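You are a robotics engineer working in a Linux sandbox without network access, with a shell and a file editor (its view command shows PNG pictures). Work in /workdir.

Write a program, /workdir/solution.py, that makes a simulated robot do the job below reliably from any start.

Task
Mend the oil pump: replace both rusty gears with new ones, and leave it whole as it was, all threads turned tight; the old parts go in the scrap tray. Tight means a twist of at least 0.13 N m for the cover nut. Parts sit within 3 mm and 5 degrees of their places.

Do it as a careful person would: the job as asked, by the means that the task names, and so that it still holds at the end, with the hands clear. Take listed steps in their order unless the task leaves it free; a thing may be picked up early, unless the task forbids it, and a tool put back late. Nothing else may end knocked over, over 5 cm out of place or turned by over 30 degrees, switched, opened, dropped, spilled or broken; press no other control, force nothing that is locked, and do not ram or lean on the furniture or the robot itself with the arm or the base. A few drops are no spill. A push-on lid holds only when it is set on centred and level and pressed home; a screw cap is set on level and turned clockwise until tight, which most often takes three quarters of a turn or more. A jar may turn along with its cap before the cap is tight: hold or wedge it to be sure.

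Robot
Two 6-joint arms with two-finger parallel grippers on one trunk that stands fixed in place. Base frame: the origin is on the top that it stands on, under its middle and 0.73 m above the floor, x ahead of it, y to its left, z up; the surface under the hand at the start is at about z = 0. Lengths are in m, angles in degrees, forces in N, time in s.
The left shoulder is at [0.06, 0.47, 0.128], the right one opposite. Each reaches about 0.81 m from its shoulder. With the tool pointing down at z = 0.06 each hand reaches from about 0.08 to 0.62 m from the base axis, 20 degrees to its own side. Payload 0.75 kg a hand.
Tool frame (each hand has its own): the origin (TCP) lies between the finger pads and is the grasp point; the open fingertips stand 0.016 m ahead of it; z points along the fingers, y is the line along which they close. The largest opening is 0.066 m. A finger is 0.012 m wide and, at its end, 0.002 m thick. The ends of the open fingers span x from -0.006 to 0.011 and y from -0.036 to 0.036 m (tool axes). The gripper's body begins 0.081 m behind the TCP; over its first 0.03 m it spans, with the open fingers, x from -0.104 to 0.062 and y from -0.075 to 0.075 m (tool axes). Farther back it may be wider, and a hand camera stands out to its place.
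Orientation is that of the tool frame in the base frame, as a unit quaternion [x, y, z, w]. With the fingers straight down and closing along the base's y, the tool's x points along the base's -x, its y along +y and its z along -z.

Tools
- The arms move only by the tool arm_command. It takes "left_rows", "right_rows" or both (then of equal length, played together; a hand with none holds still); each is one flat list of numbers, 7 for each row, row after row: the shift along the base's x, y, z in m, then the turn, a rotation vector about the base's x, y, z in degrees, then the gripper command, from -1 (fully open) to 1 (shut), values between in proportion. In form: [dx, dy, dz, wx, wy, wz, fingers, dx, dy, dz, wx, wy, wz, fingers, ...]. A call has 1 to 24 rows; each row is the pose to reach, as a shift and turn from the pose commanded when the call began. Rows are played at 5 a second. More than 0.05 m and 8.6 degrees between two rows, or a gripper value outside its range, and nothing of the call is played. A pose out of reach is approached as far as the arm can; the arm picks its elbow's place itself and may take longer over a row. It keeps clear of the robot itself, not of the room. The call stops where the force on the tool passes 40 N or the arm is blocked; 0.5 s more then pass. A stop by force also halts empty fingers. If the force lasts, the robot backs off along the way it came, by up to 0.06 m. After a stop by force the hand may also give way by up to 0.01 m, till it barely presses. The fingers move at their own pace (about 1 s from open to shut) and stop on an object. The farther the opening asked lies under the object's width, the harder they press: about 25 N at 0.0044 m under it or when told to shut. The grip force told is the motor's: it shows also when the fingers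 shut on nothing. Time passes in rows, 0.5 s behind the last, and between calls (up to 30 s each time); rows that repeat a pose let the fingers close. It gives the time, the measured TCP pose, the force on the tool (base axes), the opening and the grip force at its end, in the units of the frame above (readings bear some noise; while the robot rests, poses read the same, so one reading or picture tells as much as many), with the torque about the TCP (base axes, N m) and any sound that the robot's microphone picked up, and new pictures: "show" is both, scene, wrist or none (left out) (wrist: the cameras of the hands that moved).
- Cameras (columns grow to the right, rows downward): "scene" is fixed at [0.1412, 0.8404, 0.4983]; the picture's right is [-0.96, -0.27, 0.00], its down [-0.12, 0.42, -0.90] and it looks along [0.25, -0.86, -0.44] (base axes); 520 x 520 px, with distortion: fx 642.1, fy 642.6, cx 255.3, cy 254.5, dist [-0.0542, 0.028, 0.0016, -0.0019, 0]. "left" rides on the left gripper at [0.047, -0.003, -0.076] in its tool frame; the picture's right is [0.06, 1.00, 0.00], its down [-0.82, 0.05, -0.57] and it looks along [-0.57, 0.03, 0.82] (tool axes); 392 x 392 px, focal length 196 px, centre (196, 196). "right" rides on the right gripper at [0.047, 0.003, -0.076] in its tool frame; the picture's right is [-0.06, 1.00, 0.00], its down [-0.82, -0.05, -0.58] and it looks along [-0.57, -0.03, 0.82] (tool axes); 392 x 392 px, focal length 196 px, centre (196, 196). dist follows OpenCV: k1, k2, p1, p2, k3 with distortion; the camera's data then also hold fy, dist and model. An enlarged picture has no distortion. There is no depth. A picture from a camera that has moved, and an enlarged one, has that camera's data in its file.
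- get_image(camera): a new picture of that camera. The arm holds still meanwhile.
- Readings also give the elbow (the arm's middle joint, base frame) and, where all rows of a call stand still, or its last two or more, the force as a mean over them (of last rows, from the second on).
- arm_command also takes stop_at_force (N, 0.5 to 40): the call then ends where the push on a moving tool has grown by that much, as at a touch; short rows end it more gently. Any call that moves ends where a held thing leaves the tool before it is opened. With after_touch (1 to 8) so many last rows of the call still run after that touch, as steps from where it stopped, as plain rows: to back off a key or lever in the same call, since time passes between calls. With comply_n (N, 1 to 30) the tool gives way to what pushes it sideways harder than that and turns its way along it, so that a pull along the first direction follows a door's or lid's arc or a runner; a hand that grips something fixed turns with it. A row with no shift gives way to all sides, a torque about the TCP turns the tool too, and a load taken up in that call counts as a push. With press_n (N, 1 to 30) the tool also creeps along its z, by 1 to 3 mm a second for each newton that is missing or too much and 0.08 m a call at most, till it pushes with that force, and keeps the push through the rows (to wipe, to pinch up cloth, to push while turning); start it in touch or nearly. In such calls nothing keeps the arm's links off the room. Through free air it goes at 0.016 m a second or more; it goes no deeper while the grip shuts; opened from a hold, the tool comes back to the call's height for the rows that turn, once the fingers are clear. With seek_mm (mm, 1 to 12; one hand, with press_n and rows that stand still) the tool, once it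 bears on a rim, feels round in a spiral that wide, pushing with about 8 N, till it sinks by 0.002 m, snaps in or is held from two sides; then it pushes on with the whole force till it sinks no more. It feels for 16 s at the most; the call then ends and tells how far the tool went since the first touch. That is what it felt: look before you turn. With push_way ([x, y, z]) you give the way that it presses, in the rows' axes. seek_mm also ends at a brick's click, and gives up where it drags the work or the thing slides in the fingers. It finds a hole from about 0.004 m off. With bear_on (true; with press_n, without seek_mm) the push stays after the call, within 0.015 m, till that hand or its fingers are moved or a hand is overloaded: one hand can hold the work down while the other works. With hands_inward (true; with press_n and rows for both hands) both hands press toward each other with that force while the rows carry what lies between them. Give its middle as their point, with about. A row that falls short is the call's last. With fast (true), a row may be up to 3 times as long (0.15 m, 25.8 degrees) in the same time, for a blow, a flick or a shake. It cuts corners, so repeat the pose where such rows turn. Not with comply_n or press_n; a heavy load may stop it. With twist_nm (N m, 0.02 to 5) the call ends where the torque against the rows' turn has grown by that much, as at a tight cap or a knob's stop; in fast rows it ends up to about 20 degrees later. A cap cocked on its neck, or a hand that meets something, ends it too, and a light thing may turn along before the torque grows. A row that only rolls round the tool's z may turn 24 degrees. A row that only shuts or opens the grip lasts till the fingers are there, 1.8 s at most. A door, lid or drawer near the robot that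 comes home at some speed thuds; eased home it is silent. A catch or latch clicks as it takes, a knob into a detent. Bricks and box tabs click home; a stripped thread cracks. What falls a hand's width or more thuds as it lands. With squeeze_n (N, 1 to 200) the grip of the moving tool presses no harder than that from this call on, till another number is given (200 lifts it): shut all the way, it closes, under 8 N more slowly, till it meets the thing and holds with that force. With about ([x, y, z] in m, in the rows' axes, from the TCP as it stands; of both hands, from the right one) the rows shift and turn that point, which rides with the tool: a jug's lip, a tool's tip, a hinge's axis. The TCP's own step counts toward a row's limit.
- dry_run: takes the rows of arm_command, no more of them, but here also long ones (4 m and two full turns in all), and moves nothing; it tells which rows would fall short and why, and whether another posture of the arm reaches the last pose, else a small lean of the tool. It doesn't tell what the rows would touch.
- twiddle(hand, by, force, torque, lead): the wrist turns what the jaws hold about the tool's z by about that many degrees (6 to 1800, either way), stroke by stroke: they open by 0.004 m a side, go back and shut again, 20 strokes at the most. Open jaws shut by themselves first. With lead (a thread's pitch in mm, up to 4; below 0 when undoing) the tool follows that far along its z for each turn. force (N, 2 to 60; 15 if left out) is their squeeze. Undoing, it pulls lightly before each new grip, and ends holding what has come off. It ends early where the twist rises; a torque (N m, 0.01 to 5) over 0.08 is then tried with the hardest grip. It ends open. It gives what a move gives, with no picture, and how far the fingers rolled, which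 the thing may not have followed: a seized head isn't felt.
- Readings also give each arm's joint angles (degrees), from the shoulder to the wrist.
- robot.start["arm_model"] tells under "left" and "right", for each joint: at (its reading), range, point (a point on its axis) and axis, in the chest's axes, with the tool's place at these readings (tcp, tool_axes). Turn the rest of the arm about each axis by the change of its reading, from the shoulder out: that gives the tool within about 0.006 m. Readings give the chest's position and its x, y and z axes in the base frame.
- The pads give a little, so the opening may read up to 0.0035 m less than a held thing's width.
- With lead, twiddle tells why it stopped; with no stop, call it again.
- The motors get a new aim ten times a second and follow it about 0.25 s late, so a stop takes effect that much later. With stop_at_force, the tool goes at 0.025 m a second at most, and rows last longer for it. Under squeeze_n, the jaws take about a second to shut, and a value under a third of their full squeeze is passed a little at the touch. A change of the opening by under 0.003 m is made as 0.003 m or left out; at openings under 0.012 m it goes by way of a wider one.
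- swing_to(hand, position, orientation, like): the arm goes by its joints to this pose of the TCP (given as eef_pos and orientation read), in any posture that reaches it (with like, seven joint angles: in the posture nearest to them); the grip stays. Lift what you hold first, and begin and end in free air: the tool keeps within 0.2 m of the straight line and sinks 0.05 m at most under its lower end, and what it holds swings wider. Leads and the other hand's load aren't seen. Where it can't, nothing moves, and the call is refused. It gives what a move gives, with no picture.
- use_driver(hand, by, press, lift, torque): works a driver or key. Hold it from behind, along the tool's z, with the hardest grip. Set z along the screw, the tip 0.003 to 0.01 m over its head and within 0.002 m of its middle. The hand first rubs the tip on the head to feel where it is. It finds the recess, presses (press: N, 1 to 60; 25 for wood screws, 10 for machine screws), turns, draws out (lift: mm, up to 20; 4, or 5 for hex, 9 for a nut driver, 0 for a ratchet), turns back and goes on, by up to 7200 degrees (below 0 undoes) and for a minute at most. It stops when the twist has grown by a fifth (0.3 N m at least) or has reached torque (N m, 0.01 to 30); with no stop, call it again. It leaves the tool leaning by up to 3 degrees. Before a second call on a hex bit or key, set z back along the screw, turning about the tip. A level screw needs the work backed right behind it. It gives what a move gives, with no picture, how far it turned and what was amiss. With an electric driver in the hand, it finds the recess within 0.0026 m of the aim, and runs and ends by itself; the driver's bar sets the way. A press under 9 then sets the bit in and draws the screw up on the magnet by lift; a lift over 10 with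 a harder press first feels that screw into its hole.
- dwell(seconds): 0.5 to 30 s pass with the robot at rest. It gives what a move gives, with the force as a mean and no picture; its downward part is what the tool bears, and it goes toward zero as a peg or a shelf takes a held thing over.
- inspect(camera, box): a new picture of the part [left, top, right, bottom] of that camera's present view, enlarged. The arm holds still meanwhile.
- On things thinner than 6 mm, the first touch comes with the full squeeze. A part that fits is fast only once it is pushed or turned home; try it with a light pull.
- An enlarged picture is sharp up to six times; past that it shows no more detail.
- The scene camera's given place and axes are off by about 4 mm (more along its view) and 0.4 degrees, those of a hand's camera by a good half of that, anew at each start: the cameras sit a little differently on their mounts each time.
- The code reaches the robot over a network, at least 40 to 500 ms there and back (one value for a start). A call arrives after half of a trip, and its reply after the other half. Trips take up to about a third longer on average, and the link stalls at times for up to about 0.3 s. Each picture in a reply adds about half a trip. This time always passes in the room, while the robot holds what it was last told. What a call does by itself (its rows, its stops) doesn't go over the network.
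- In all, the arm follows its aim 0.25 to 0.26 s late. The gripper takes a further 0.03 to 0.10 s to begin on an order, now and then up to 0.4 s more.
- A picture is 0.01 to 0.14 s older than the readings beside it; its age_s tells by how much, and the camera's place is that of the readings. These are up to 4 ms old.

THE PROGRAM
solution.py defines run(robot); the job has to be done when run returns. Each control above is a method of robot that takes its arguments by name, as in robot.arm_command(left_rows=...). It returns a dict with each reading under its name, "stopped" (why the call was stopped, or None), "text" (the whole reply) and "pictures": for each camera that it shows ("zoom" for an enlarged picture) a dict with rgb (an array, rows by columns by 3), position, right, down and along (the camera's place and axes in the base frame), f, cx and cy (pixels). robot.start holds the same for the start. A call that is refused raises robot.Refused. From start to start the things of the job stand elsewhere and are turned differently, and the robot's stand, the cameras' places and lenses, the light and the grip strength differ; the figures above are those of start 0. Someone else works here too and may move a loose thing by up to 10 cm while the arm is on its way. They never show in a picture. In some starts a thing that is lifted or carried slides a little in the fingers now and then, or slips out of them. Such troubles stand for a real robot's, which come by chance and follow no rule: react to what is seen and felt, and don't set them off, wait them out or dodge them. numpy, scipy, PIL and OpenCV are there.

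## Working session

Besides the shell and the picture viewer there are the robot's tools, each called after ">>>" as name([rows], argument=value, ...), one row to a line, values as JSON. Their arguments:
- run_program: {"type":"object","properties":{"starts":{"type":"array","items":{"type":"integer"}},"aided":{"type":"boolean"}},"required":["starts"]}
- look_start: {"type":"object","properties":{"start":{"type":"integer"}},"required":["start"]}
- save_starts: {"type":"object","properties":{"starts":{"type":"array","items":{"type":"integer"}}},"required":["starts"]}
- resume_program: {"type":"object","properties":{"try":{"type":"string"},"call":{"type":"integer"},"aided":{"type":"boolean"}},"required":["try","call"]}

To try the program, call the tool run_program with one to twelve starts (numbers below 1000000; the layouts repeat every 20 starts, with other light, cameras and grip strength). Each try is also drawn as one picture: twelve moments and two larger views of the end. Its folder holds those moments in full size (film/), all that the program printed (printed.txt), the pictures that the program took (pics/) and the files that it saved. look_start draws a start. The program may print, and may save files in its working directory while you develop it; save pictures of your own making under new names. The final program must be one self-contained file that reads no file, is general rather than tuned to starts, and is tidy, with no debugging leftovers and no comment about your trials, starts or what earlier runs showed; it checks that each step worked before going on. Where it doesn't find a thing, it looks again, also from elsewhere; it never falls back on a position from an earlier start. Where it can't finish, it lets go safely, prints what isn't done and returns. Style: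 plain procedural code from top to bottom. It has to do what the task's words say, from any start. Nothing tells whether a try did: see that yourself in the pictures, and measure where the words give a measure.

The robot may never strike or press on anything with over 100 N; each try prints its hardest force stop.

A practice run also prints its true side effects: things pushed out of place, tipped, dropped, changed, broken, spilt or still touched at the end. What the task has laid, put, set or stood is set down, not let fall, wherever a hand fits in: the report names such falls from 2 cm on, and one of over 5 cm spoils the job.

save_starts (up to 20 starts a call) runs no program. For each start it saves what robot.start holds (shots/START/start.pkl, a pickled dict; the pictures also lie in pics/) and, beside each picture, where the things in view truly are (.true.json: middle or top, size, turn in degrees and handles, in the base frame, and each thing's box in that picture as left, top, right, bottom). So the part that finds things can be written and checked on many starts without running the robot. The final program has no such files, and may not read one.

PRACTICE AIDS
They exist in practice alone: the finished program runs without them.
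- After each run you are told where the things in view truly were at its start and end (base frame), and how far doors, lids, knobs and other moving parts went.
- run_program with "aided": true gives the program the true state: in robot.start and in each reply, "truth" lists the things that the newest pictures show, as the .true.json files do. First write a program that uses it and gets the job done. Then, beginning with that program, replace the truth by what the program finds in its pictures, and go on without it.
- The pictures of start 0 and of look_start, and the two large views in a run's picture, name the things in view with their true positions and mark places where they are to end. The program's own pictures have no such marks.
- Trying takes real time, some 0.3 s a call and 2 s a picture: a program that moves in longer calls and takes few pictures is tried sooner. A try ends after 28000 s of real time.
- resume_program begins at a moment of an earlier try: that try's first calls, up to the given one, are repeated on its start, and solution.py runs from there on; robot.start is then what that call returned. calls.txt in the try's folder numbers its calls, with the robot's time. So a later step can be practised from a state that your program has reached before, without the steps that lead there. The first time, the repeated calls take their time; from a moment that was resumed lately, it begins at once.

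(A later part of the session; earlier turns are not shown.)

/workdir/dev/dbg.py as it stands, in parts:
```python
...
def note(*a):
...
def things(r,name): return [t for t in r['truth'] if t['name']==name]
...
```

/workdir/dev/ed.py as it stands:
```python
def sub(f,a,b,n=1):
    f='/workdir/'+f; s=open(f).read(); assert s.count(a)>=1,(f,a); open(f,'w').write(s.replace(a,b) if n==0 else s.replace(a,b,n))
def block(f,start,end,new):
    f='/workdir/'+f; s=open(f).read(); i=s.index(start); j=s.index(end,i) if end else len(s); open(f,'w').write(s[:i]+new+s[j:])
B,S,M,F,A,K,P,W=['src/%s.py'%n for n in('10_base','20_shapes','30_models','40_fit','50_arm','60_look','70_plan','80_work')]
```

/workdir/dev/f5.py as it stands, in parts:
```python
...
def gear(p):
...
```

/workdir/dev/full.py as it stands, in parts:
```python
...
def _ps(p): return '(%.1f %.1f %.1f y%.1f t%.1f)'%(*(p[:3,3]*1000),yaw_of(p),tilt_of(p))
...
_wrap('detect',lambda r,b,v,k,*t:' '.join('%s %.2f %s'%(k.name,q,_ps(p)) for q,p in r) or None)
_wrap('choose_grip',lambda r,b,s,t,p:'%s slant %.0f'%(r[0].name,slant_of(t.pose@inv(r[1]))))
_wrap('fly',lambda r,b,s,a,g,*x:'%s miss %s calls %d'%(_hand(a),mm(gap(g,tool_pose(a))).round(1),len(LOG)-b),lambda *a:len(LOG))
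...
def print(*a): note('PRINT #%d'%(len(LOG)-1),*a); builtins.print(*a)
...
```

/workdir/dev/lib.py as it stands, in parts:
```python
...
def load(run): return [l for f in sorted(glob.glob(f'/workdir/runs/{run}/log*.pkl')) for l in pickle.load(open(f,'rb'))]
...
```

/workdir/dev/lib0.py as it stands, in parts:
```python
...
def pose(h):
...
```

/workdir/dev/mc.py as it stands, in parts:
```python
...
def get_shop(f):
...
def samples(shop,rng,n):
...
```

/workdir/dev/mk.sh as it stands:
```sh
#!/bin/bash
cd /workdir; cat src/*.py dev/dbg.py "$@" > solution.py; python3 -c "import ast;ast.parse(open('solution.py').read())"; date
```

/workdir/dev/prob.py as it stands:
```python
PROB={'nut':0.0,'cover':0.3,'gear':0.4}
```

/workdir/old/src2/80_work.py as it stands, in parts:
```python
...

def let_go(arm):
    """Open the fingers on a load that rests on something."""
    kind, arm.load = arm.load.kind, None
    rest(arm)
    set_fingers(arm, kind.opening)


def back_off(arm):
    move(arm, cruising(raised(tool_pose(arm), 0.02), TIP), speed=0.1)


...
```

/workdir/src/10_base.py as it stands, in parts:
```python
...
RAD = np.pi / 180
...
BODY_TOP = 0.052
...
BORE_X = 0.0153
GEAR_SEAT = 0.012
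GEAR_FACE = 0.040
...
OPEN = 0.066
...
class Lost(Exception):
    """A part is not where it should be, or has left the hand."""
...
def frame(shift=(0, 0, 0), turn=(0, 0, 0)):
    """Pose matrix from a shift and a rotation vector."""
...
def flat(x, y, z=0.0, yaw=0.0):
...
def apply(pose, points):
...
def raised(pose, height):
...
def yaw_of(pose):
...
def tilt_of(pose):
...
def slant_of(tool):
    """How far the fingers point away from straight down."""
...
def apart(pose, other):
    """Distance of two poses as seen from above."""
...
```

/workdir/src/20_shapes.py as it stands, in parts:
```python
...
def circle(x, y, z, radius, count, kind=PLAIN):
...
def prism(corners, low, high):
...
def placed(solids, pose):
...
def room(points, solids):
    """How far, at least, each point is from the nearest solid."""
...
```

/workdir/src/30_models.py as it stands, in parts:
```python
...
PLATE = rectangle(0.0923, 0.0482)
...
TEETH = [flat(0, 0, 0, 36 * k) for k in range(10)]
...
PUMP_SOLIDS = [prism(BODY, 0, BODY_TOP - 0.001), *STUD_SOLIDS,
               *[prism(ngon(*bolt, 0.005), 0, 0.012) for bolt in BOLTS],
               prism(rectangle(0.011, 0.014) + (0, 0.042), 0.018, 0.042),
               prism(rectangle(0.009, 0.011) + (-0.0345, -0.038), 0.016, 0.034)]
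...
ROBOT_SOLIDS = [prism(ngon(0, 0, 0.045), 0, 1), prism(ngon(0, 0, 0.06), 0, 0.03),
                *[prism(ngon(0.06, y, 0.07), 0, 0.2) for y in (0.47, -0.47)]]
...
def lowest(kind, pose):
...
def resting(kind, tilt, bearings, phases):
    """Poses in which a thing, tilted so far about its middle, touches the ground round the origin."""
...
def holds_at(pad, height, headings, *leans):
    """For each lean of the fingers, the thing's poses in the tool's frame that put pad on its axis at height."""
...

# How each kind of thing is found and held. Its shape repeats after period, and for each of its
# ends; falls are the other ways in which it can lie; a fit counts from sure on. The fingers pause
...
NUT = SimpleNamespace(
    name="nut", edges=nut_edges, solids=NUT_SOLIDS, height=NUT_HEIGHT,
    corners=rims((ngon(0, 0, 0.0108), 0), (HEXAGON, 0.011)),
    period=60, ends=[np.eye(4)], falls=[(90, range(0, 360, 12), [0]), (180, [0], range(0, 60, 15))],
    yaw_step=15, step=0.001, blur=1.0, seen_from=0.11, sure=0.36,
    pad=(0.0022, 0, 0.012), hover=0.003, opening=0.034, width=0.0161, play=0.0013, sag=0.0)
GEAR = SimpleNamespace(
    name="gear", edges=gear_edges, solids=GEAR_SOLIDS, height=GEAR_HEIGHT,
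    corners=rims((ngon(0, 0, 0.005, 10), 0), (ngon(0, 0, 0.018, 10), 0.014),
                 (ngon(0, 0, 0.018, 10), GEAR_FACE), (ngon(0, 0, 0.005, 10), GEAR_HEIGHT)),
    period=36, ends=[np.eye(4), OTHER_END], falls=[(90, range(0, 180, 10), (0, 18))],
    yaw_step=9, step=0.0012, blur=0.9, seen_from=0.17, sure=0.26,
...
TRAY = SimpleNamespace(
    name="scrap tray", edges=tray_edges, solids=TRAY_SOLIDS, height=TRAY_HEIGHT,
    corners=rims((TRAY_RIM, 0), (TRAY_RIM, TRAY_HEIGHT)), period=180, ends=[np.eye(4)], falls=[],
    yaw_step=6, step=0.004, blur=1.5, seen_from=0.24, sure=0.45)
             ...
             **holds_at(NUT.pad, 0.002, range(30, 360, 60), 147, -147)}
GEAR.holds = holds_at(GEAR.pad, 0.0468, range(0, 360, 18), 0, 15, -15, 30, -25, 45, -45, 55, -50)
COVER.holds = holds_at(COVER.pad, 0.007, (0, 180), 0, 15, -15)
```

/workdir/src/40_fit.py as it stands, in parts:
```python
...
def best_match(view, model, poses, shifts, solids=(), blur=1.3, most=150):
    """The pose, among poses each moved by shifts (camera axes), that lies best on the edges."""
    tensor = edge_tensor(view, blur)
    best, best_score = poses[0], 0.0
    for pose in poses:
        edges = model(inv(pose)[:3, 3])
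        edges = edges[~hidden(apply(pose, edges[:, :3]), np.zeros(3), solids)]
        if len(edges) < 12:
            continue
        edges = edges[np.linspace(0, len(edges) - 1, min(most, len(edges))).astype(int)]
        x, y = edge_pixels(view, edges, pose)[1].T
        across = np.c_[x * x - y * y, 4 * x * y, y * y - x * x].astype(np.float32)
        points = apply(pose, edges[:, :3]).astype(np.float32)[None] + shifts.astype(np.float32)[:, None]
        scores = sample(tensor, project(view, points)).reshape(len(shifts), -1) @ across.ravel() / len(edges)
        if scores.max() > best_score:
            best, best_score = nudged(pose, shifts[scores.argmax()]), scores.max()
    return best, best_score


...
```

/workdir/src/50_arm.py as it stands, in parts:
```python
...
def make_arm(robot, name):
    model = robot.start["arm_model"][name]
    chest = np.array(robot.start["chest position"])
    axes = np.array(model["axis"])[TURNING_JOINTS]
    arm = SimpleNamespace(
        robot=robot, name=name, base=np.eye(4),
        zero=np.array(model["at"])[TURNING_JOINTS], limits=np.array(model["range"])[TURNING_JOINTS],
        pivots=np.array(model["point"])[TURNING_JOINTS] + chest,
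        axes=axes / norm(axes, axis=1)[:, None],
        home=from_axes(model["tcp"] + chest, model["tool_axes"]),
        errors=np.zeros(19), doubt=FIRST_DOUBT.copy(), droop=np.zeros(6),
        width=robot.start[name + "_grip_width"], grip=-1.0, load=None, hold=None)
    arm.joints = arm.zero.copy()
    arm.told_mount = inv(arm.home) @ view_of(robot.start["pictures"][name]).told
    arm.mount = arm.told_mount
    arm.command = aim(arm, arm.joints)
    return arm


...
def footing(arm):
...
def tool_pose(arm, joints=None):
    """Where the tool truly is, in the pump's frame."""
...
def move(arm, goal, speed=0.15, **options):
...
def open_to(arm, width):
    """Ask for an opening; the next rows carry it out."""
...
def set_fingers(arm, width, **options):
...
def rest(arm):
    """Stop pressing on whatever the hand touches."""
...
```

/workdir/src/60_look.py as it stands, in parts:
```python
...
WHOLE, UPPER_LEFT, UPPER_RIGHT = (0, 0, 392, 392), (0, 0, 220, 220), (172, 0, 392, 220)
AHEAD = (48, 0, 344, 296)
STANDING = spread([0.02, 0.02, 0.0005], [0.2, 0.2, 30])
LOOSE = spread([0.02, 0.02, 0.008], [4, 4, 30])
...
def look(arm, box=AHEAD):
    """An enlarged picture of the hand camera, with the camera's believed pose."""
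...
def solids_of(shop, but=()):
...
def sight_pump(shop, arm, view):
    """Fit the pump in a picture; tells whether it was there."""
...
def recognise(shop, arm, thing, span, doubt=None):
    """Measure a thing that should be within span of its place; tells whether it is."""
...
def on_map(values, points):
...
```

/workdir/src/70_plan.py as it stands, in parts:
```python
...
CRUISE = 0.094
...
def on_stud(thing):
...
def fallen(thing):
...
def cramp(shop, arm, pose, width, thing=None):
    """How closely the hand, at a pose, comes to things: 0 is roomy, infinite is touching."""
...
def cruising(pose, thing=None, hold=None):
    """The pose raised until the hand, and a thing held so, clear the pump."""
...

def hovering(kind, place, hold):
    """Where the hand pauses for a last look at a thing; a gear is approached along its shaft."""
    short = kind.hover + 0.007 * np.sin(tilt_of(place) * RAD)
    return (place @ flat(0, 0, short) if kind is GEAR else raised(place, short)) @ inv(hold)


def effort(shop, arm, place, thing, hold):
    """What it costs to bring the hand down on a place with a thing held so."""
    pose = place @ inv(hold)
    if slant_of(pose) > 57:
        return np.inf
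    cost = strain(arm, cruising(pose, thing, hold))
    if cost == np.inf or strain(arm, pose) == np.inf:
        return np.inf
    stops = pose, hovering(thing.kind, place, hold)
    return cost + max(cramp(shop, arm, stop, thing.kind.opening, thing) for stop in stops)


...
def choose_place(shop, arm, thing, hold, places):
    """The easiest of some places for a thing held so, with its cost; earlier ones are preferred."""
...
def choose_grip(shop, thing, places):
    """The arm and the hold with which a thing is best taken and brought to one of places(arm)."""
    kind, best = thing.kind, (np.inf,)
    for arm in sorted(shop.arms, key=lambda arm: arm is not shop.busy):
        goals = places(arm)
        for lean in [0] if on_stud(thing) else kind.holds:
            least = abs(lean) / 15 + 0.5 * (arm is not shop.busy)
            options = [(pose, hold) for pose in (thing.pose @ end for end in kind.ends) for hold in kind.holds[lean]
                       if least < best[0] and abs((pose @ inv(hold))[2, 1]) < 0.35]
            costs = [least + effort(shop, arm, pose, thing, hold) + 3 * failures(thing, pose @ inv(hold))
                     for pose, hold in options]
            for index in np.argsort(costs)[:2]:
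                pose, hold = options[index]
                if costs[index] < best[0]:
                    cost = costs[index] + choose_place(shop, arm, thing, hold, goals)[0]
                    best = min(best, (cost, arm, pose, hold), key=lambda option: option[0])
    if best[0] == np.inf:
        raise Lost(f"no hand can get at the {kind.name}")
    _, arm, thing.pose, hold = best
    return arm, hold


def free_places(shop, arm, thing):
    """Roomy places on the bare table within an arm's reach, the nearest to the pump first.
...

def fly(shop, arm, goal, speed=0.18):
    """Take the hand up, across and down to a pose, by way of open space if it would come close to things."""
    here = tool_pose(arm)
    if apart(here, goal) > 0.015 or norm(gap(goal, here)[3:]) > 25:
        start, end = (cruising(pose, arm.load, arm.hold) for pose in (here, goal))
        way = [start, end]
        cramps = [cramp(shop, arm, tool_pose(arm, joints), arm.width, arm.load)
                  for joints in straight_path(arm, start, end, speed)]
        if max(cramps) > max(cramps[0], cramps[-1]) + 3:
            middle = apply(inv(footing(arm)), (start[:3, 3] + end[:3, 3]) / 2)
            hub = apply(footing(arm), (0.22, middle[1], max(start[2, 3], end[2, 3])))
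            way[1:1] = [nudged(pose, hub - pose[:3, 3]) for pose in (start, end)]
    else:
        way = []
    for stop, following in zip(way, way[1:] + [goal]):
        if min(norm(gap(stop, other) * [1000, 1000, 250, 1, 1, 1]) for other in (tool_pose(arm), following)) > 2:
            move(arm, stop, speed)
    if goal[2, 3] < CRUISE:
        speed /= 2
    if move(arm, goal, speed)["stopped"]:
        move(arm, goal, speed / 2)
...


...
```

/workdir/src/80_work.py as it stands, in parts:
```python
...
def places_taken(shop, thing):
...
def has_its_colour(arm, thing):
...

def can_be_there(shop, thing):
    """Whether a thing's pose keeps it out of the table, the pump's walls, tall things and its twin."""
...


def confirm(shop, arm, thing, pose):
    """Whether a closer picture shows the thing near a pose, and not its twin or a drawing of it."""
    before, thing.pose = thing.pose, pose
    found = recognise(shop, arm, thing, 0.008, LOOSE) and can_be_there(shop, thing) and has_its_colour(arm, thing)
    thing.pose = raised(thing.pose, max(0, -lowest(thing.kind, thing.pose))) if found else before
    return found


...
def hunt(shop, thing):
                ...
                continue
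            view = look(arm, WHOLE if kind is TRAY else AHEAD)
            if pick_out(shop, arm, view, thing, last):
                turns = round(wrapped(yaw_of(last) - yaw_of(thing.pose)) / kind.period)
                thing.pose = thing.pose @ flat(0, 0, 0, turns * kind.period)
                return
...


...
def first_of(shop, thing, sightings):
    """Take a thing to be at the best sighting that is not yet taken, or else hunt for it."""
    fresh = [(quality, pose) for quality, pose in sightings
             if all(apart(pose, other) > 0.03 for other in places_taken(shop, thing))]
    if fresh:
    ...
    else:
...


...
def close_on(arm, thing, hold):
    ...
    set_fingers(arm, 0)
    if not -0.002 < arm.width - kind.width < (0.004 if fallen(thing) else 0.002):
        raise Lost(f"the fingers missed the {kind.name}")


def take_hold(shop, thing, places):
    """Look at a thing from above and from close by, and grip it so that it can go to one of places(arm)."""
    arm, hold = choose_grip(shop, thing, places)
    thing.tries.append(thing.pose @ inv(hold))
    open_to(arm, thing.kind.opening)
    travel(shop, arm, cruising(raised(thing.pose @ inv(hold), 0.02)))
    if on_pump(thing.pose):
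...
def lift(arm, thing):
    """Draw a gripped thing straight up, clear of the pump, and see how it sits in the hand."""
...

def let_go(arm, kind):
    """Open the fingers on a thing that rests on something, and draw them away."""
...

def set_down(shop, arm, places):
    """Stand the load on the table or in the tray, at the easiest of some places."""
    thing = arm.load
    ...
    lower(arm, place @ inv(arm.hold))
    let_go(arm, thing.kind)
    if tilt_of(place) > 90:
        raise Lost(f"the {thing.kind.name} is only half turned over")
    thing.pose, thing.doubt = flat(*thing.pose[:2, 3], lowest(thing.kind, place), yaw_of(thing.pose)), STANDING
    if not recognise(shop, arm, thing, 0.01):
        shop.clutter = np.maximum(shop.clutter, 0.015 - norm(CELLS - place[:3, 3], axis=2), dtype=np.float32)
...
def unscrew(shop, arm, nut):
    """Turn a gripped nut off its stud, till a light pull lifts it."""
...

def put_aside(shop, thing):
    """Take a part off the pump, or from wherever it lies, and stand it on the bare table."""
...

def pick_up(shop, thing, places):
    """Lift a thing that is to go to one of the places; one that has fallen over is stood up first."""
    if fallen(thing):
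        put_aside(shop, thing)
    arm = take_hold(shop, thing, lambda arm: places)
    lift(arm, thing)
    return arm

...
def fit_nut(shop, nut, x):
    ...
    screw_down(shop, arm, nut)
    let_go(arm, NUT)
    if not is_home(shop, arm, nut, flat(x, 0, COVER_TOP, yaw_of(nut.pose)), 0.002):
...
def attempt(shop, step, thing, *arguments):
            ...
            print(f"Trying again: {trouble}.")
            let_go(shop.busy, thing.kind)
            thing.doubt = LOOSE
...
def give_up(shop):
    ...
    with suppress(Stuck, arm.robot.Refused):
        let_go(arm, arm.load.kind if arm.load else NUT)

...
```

```bash
cd /workdir && cp -r src old/src9 && cd dev && cat > p10.py <<'E'
from ed import *
sub(M,'''GEAR.holds = holds_at(GEAR.pad, 0.0468, range(0, 360, 18), 0, 15, -15, 30, -25, 45, -45, 55, -50)
''','''GEAR.holds = {**holds_at(GEAR.pad, 0.0468, range(0, 360, 18), 0, 15, -15, 30, -25, 45, -45, 55, -50, 68, -68),
              **holds_at(GEAR.pad, 0.026, range(0, 360, 18), 72, -72, 90)}
''')
sub(M,'''# How each kind of thing is found and held.''','''def extra_width(kind, hold):
    """How much wider than usual a thing is between the pads: a lying gear may be held across its teeth."""
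    return 0.023 * (kind is GEAR and apply(inv(hold), kind.pad)[2] < GEAR_FACE)


# How each kind of thing is found and held.''')
sub(A,'''grip=-1.0, load=None, hold=None)''','''grip=-1.0, opening=OPEN, load=None, hold=None)''')
block(P,'def hovering(','def effort(','''def hovering(kind, place, hold):
    """Where the hand pauses for a last look at a thing; a gear's shaft is approached along its length."""
    short = kind.hover + 0.007 * np.sin(tilt_of(place) * RAD)
    by_shaft = kind is GEAR and not extra_width(kind, hold)
    return (place @ flat(0, 0, short) if by_shaft else raised(place, short)) @ inv(hold)


''')
sub(P,'''    stops = pose, hovering(thing.kind, place, hold)
    return cost + max(cramp(shop, arm, stop, thing.kind.opening, thing) for stop in stops)''',
'''    opening = thing.kind.opening + extra_width(thing.kind, hold)
    return cost + max(cramp(shop, arm, stop, opening, thing) for stop in (pose, hovering(thing.kind, place, hold)))''')
sub(P,'''    """The arm and the hold with which a thing is best taken and brought to one of places(arm)."""
    kind, best = thing.kind, (np.inf,)''','''    """How a thing is best taken and brought to one of places(arm), as cost, arm, the thing's pose and hold."""
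    kind, best = thing.kind, (np.inf, None, thing.pose, None)''')
sub(P,'''    if best[0] == np.inf:
        raise Lost(f"no hand can get at the {kind.name}")
    _, arm, thing.pose, hold = best
    return arm, hold
''','''    return best
''')
sub(P,'''def fly(shop''','''def lying_places(shop, arm, gear):
    """Ways to lay a gear on the bare table with room to take it by its shaft and stand it up."""
    def cost(way):
        return min(effort(shop, arm, way, gear, hold) for hold in GEAR.holds[45] + GEAR.holds[-45]
                   if abs((way @ inv(hold))[2, 1]) < 0.1)

    ways = [place @ pose for place in free_places(shop, arm, gear) for pose in resting(GEAR, 90, (0, 30), [18])]
    return [way @ end @ tooth for way in sorted(ways, key=cost)[:8] for end in GEAR.ends for tooth in TEETH]


def hemmed_in(shop, gear):
    """Whether a fallen gear is much harder to stand up from where it is than to lay somewhere else."""
    standing = choose_grip(shop, gear, lambda arm: free_places(shop, arm, gear))[0]
    return standing > 4 + choose_grip(shop, gear, lambda arm: lying_places(shop, arm, gear))[0]


def fly(shop''')
block(W,'def can_be_there(','def confirm(','''def can_be_there(shop, thing, pose):
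    """Whether a pose keeps a thing out of the table, the pump's walls, tall things and its twin."""
    corners, floor = apply(pose, thing.kind.corners), 0
    if room(corners.mean(0), PUMP_SOLIDS) < 0.003:
        in_bore = thing.kind is GEAR and (np.abs(corners.mean(0)[:2]) < (BORE_X + 0.012, 0.012)).all()
        floor = GEAR_SEAT + 0.025 * np.sin(tilt_of(pose) * RAD) if in_bore else BODY_TOP
    return (corners[:, 2].min() > floor - 0.009 and on_map(shop.tall, corners).min() < 0.02
            and all(apart(pose, other) > 0.015 for other in places_taken(shop, thing)))


''')
sub(W,'''    found = recognise(shop, arm, thing, 0.008, LOOSE) and can_be_there(shop, thing) and has_its_colour(arm, thing)
''','''    found = (recognise(shop, arm, thing, 0.008, LOOSE) and can_be_there(shop, thing, thing.pose)
             and has_its_colour(arm, thing))
''')
sub(W,'''            view = look(arm, WHOLE if kind is TRAY else AHEAD)
''','''            view = look(arm, WHOLE if kind is TRAY else AHEAD)
            if norm(point) < 0.1:
                sight_pump(shop, arm, view)
''')
sub(W,'''    fresh = [(quality, pose) for quality, pose in sightings
             if all(apart''','''    fresh = [(quality, pose) for quality, pose in sightings if can_be_there(shop, thing, pose)
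             and all(apart''')
sub(W,'''    if not -0.002 < arm.width - kind.width < (0.004''','''    if not -0.002 < arm.width - kind.width - extra_width(kind, hold) < (0.004''')
sub(W,'''    arm, hold = choose_grip(shop, thing, places)
    thing.tries.append(thing.pose @ inv(hold))
    open_to(arm, thing.kind.opening)
''','''    _, arm, thing.pose, hold = choose_grip(shop, thing, places)
    if not arm:
        raise Lost(f"no hand can get at the {thing.kind.name}")
    thing.tries.append(thing.pose @ inv(hold))
    arm.opening = thing.kind.opening + extra_width(thing.kind, hold)
    open_to(arm, arm.opening)
''')
block(W,'def let_go(','def set_down(','''def let_go(arm):
    """Open the fingers on a thing that rests on something, and draw them away."""
    arm.load = None
    rest(arm)
    set_fingers(arm, max(arm.width, arm.opening))
    if tool_pose(arm)[2, 3] < 2 * CRUISE:
        move(arm, cruising(raised(tool_pose(arm), 0.02)), speed=0.1)


''')
sub(W,'''    let_go(arm, thing.kind)
    if tilt_of(place) > 90:
        raise Lost(f"the {thing.kind.name} is only half turned over")
    thing.pose, thing.doubt = flat(*thing.pose[:2, 3], lowest(thing.kind, place), yaw_of(thing.pose)), STANDING
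''','''    let_go(arm)
    if tilt_of(place) > 100:
        raise Lost(f"the {thing.kind.name} is only half turned over")
    if tilt_of(place) < 80:
        thing.pose, thing.doubt = flat(*thing.pose[:2, 3], lowest(thing.kind, place), yaw_of(thing.pose)), STANDING
''')
sub(W,'let_go(arm, kind)','let_go(arm)'); sub(W,'let_go(arm, NUT)','let_go(arm)'); sub(W,'let_go(shop.busy, thing.kind)','let_go(shop.busy)')
sub(W,'let_go(arm, arm.load.kind if arm.load else NUT)','let_go(arm)')
block(W,'def put_aside(','def pick_up(','''def put_aside(shop, thing, places=free_places):
    """Take a part off the pump, or from wherever it lies, and set it on the bare table."""
    arm = take_hold(shop, thing, lambda arm: places(shop, arm, thing))
    if on_stud(thing):
        unscrew(shop, arm, thing)
    lift(arm, thing)
    set_down(shop, arm, places(shop, arm, thing))


''')
sub(W,'''    if fallen(thing):
        put_aside(shop, thing)
''','''    if fallen(thing):
        if thing.kind is GEAR and hemmed_in(shop, thing):
            put_aside(shop, thing, lying_places)
        put_aside(shop, thing)
''')
sub(W,'"""Stand the load on the table or in the tray','"""Set the load on the table or in the tray')
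E
python3 p10.py && ./final.sh && grep -n "let_go(" ../src/*.py
cat > mc2.py <<'E'
from mc import *
import time
R=[]
for f in sorted(glob.glob('../tmp/shop_*.pkl'))[int(sys.argv[1])::2]:
    shop=get_shop(f); rng=np.random.default_rng(len(R)); g=shop.gear
    S=samples(shop,rng,3)+[('wall',flat(x,y,.0052)@resting(GEAR,90,[b],[18])[0]) for x,y,b in [((.03,-.046,0),(.082,0,90),(-.045,.046,0))[rng.integers(3)]]]
    for kind,p in S:
        g.pose=p; t=time.time()
        a=choose_grip(shop,g,lambda arm:free_places(shop,arm,g)); b=choose_grip(shop,g,lambda arm:lying_places(shop,arm,g)); t=time.time()-t
        d=lambda o:'inf' if not o[1] else '%.1f %s slant%.0f %s pick%.1f'%(o[0],o[1].name[0],slant_of(o[2]@inv(o[3])),'T' if extra_width(GEAR,o[3]) else 'S',effort(shop,o[1],o[2],g,o[3]))
        s=''
        if a[0]>4+b[0]:
            g.pose=choose_place(shop,b[1],g,b[3],lying_places(shop,b[1],g))[1]; s=d(choose_grip(shop,g,lambda arm:free_places(shop,arm,g)))
        print(f[-7:-4],kind,d(a),'|',d(b),'|',s,'t%.0f'%t,flush=True); R.append(0)
E
export OMP_NUM_THREADS=1; timeout 560 python3 mc2.py 0 > ../tmp/o1 2>&1 & timeout 560 python3 mc2.py 1 > ../tmp/o2 2>&1; wait; cat ../tmp/o1 ../tmp/o2
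```

```text
unused ['run']
long []
1741 lines
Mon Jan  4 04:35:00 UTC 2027
../src/80_work.py:187:def let_go(arm):
../src/80_work.py:206:    let_go(arm)
../src/80_work.py:242:            let_go(arm)
../src/80_work.py:422:    let_go(arm)
../src/80_work.py:436:            let_go(shop.busy)
../src/80_work.py:473:        let_go(arm)
111 top inf | 5.3 r slant7 T pick0.0 | 6.7 r slant45 S pick1.9 t4
111 near 8.8 r slant39 S pick2.1 | 5.3 r slant28 S pick0.1 |  t6
111 far 8.3 r slant43 S pick2.1 | 5.3 r slant22 S pick0.0 |  t7
111 wall 10.3 l slant45 S pick3.9 | 7.3 l slant28 S pick1.9 |  t6
124 top 5.4 r slant31 S pick0.7 | 5.0 r slant26 S pick0.6 |  t7
124 near 7.3 r slant43 S pick1.6 | 5.4 r slant25 T pick0.3 |  t9
124 far 6.8 l slant45 S pick1.5 | 6.0 l slant22 S pick0.7 |  t9
124 wall 10.7 l slant45 S pick5.4 | 5.6 l slant28 S pick0.4 | 7.3 l slant45 S pick2.0 t6
126 top 7.7 r slant32 S pick0.4 | 5.7 r slant26 S pick0.6 |  t6
126 near 17.7 l slant39 S pick11.0 | 5.6 l slant28 S pick0.4 | 7.5 l slant45 S pick1.9 t6
126 far 8.8 r slant39 S pick1.9 | 5.7 r slant28 S pick0.6 |  t8
126 wall 12.2 l slant43 S pick5.4 | 6.0 l slant28 S pick0.7 | 8.3 l slant39 S pick1.8 t6
134 top 9.4 r slant30 S pick4.0 | 6.6 r slant11 S pick1.2 |  t7
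134 near inf | 6.3 r slant25 T pick0.6 | 6.7 r slant45 S pick1.9 t5
134 far 15.4 r slant43 S pick10.0 | 5.7 l slant28 S pick0.4 | 8.0 l slant45 S pick1.8 t6
134 wall 7.7 r slant43 S pick2.3 | 7.8 r slant43 S pick2.3 |  t5
136 top inf | 6.2 r slant9 T pick0.2 | 6.5 r slant40 S pick0.8 t4
136 near 6.7 r slant45 S pick2.0 | 5.0 r slant28 S pick0.3 |  t8
136 far 12.0 l slant43 S pick5.7 | 6.5 l slant28 S pick0.4 | 8.2 l slant43 S pick1.8 t5
136 wall 7.5 r slant43 S pick2.1 | 6.0 r slant28 S pick1.4 |  t7
138 top 5.4 r slant33 S pick1.1 | 5.6 r slant33 S pick1.1 |  t7
138 near 10.8 r slant43 S pick6.2 | 5.7 l slant22 S pick0.0 | 5.8 l slant45 S pick1.6 t6
138 far 5.5 r slant40 S pick1.2 | 5.1 r slant35 S pick0.8 |  t9
138 wall 12.6 l slant35 S pick6.3 | 6.2 l slant28 S pick0.4 | 5.9 l slant43 S pick1.2 t6
148 top inf | 5.9 r slant11 T pick0.7 | 6.5 r slant48 S pick1.7 t5
148 near 6.2 r slant48 S pick1.8 | 5.2 r slant25 T pick0.1 |  t6
148 far 7.1 r slant45 S pick3.1 | 4.9 r slant28 S pick0.1 |  t7
148 wall 7.2 r slant43 S pick2.3 | 7.0 r slant43 S pick2.3 |  t5
153 top 3.6 r slant47 S pick1.4 | 5.0 r slant25 S pick0.7 |  t6
153 near 6.0 r slant40 S pick1.2 | 5.5 r slant28 S pick0.1 |  t8
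153 far 6.0 r slant40 S pick1.1 | 5.4 r slant28 S pick0.1 |  t8
153 wall 9.5 l slant43 S pick3.5 | 6.5 l slant28 S pick0.7 |  t6
120 top inf | 6.6 r slant7 T pick1.2 | 5.6 r slant45 S pick1.6 t4
120 near 6.2 r slant43 S pick1.8 | 5.3 r slant28 S pick0.2 |  t8
120 far 5.0 r slant48 S pick1.1 | 4.4 r slant35 S pick0.0 |  t6
120 wall 8.6 l slant45 S pick3.3 | 6.1 l slant28 S pick0.8 |  t6
125 top 5.2 r slant31 S pick1.3 | 5.0 r slant31 S pick0.6 |  t7
125 near 6.8 r slant35 S pick1.1 | 5.3 r slant22 S pick0.1 |  t6
125 far 11.7 r slant43 S pick6.3 | 6.3 l slant22 S pick1.2 | 6.7 l slant40 S pick0.8 t7
125 wall 11.3 l slant45 S pick5.4 | 7.6 l slant22 S pick1.5 |  t6
132 top 10.5 l slant37 S pick4.2 | 6.0 r slant26 S pick0.9 | 5.7 r slant45 S pick1.3 t6
132 near inf | 5.9 l slant28 S pick0.0 | 8.0 l slant35 S pick1.4 t5
132 far 11.2 l slant43 S pick5.0 | 6.8 l slant28 S pick1.0 | 8.2 l slant45 S pick3.0 t7
132 wall 9.7 l slant40 S pick3.5 | 7.1 l slant28 S pick1.2 |  t6
135 top 5.5 r slant34 S pick1.6 | 6.4 r slant34 S pick1.6 |  t5
135 near 5.4 r slant40 S pick1.0 | 5.1 r slant18 T pick0.0 |  t8
135 far 5.1 r slant48 S pick1.1 | 4.5 r slant35 S pick0.5 |  t7
135 wall 6.5 r slant43 S pick2.0 | 6.5 r slant43 S pick2.0 |  t5
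137 top inf | 5.8 r slant9 T pick0.3 | 5.9 r slant45 S pick1.3 t4
137 near 25.9 l slant43 S pick19.6 | 7.2 r slant18 T pick1.0 | 5.9 r slant45 S pick1.3 t5
137 far 6.3 r slant48 S pick1.9 | 5.4 r slant28 S pick0.2 |  t8
137 wall 6.9 r slant43 S pick2.0 | 6.3 r slant28 S pick1.0 |  t6
139 top 7.4 r slant33 S pick1.9 | 5.8 r slant15 S pick1.0 |  t6
139 near 10.4 l slant40 S pick4.5 | 5.5 l slant28 S pick0.4 | 8.0 l slant45 S pick3.4 t6
139 far 30.0 r slant43 S pick24.3 | 7.8 r slant18 T pick1.5 | 6.5 r slant45 S pick1.8 t6
139 wall 8.9 l slant40 S pick2.9 | 5.9 l slant28 S pick0.7 |  t6
147 top 15.0 r slant31 S pick8.8 | 5.3 r slant21 S pick0.2 | 5.8 r slant45 S pick1.3 t5
147 near 16.3 l slant39 S pick8.4 | 6.8 l slant25 T pick0.9 | 8.7 l slant45 S pick2.8 t7
147 far inf | 6.4 l slant25 T pick0.4 | 9.1 l slant45 S pick2.8 t6
147 wall 6.9 r slant45 S pick2.6 | 6.1 r slant39 S pick1.7 |  t6
150 top 6.5 r slant33 S pick1.3 | 5.3 r slant8 S pick0.3 |  t6
150 near 8.0 r slant45 S pick2.3 | 5.9 r slant40 S pick1.5 |  t7
150 far inf | 5.4 r slant25 T pick0.2 | 7.4 r slant45 S pick2.2 t5
150 wall 9.9 r slant43 S pick3.0 | 8.4 r slant43 S pick3.0 |  t5
```

```bash
cd /workdir/dev && cat > p11.py <<'E'
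from ed import *
block(P,'def lying_places(','def hemmed_in(','''def lying_places(shop, arm, gear):
    """Ways to lay a gear on the bare table with room to take it by its shaft, and then ways to stand it there."""
    def cost(way):
        return min(effort(shop, arm, way, gear, hold) for hold in GEAR.holds[45] + GEAR.holds[-45]
                   if abs((way @ inv(hold))[2, 1]) < 0.1)

    places = free_places(shop, arm, gear)
    ways = sorted((place @ pose for place in places for pose in resting(GEAR, 90, (0, 30), [18])), key=cost)
    return [way @ end @ tooth for way in ways[:8] for end in GEAR.ends for tooth in TEETH] + places


''')
sub(W,'''    if fallen(thing):
        if thing.kind is GEAR and hemmed_in(shop, thing):
            put_aside(shop, thing, lying_places)
        put_aside(shop, thing)
''','''    if thing.kind is GEAR and fallen(thing) and hemmed_in(shop, thing):
        put_aside(shop, thing, lying_places)
    if fallen(thing):
        put_aside(shop, thing)
''')
sub('dev/full.py',"'%s slant %.0f'%(r[0].name,slant_of(t.pose@inv(r[1])))","'cost %.1f %s slant %.0f %s'%(r[0],r[1].name,slant_of(r[2]@inv(r[3])),'TEETH'*bool(extra_width(t.kind,r[3]))) if r[1] else 'NONE'")
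E
python3 p11.py
cat > hem.py <<'E'

# lay new gears in hemmed-in poses (development only)
_fit_gear=fit_gear; _DONE=[]; _MODE=['drop']
_SKIN=np.vstack([circle(0,0,z,r,10)[:,:3] for z,r in((0,.005),(.007,.006),(.015,.018),(.027,.018),(.039,.018),(.047,.006),(.054,.005))])
def fit_gear(shop,gear,seat):
    if _MODE[0]=='hem' and not any(gear is g for g in _DONE):
        if not fallen(gear): put_aside(shop,gear,lambda s,a,g:[p for p in lying_places(s,a,g) if tilt_of(p)>80])
        gear.doubt=LOOSE; here=gear.pose; R=_RNG
        solids=PUMP_SOLIDS+placed(ROBOT_SOLIDS,footing(shop.busy))+solids_of(shop,[gear])
        for k in range(300):
            if not _DONE: p=flat(R.choice([-1,1])*.0135,0,.058,R.choice([-1,1])*R.uniform(8,22))@frame(turn=(0,90,0))@flat(0,0,-.027)
            else:
                p=flat(*R.uniform(-1,1,2)*(.13,.10))@resting(GEAR,90,[R.uniform(0,360)],[18])[0]
                if room(apply(p,_SKIN),[prism(PLATE,0,.0052)]).min()<0: p=raised(p,.0052)
                if not .004<room(apply(p,_SKIN),solids).min()<.012 or on_map(shop.tall,apply(p,_SKIN)).max()>0: continue
            ways=[p@end@t for end in GEAR.ends for t in TEETH]
            gear.pose=p; hem=hemmed_in(shop,gear); gear.pose=here
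            if (hem or k>200 or not _DONE) and choose_grip(shop,gear,lambda a:ways)[0]<11: break
        _DONE.append(gear); note('HEM target',_ps(p@flat(0,0,.027)))
        put_aside(shop,gear,lambda s,a,g:ways)
        gear.pose=flat(*(apply(p,(0,0,.027))[:2]+R.normal(0,.01,2)),.094)
        raise Lost('laid in a corner')
    return _fit_gear(shop,gear,seat)
_experiment=experiment
def experiment(robot):
    c=np.array(things(robot.start,'pump cover')[0]['centre'][:2])
    near=lambda *ps:any(norm(c-p)<.004 for p in ps)
    if near((.221,.013)): _MODE[0]='plain'
    if near((.284,.031),(.271,-.061),(.201,-.109),(.162,-.04),(.159,-.027),(.248,.075),(.254,.025)): _MODE[0]='hem'
    if _MODE[0]!='drop': PROB.update(cover=0,gear=0)
    print(_MODE[0]); _experiment(robot)
E
cd .. && dev/final.sh && dev/mk.sh dev/full.py dev/inject.py dev/prob.py dev/hem.py
```

```text
unused ['run']
long []
1742 lines
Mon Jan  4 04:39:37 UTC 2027
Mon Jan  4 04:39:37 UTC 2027
```

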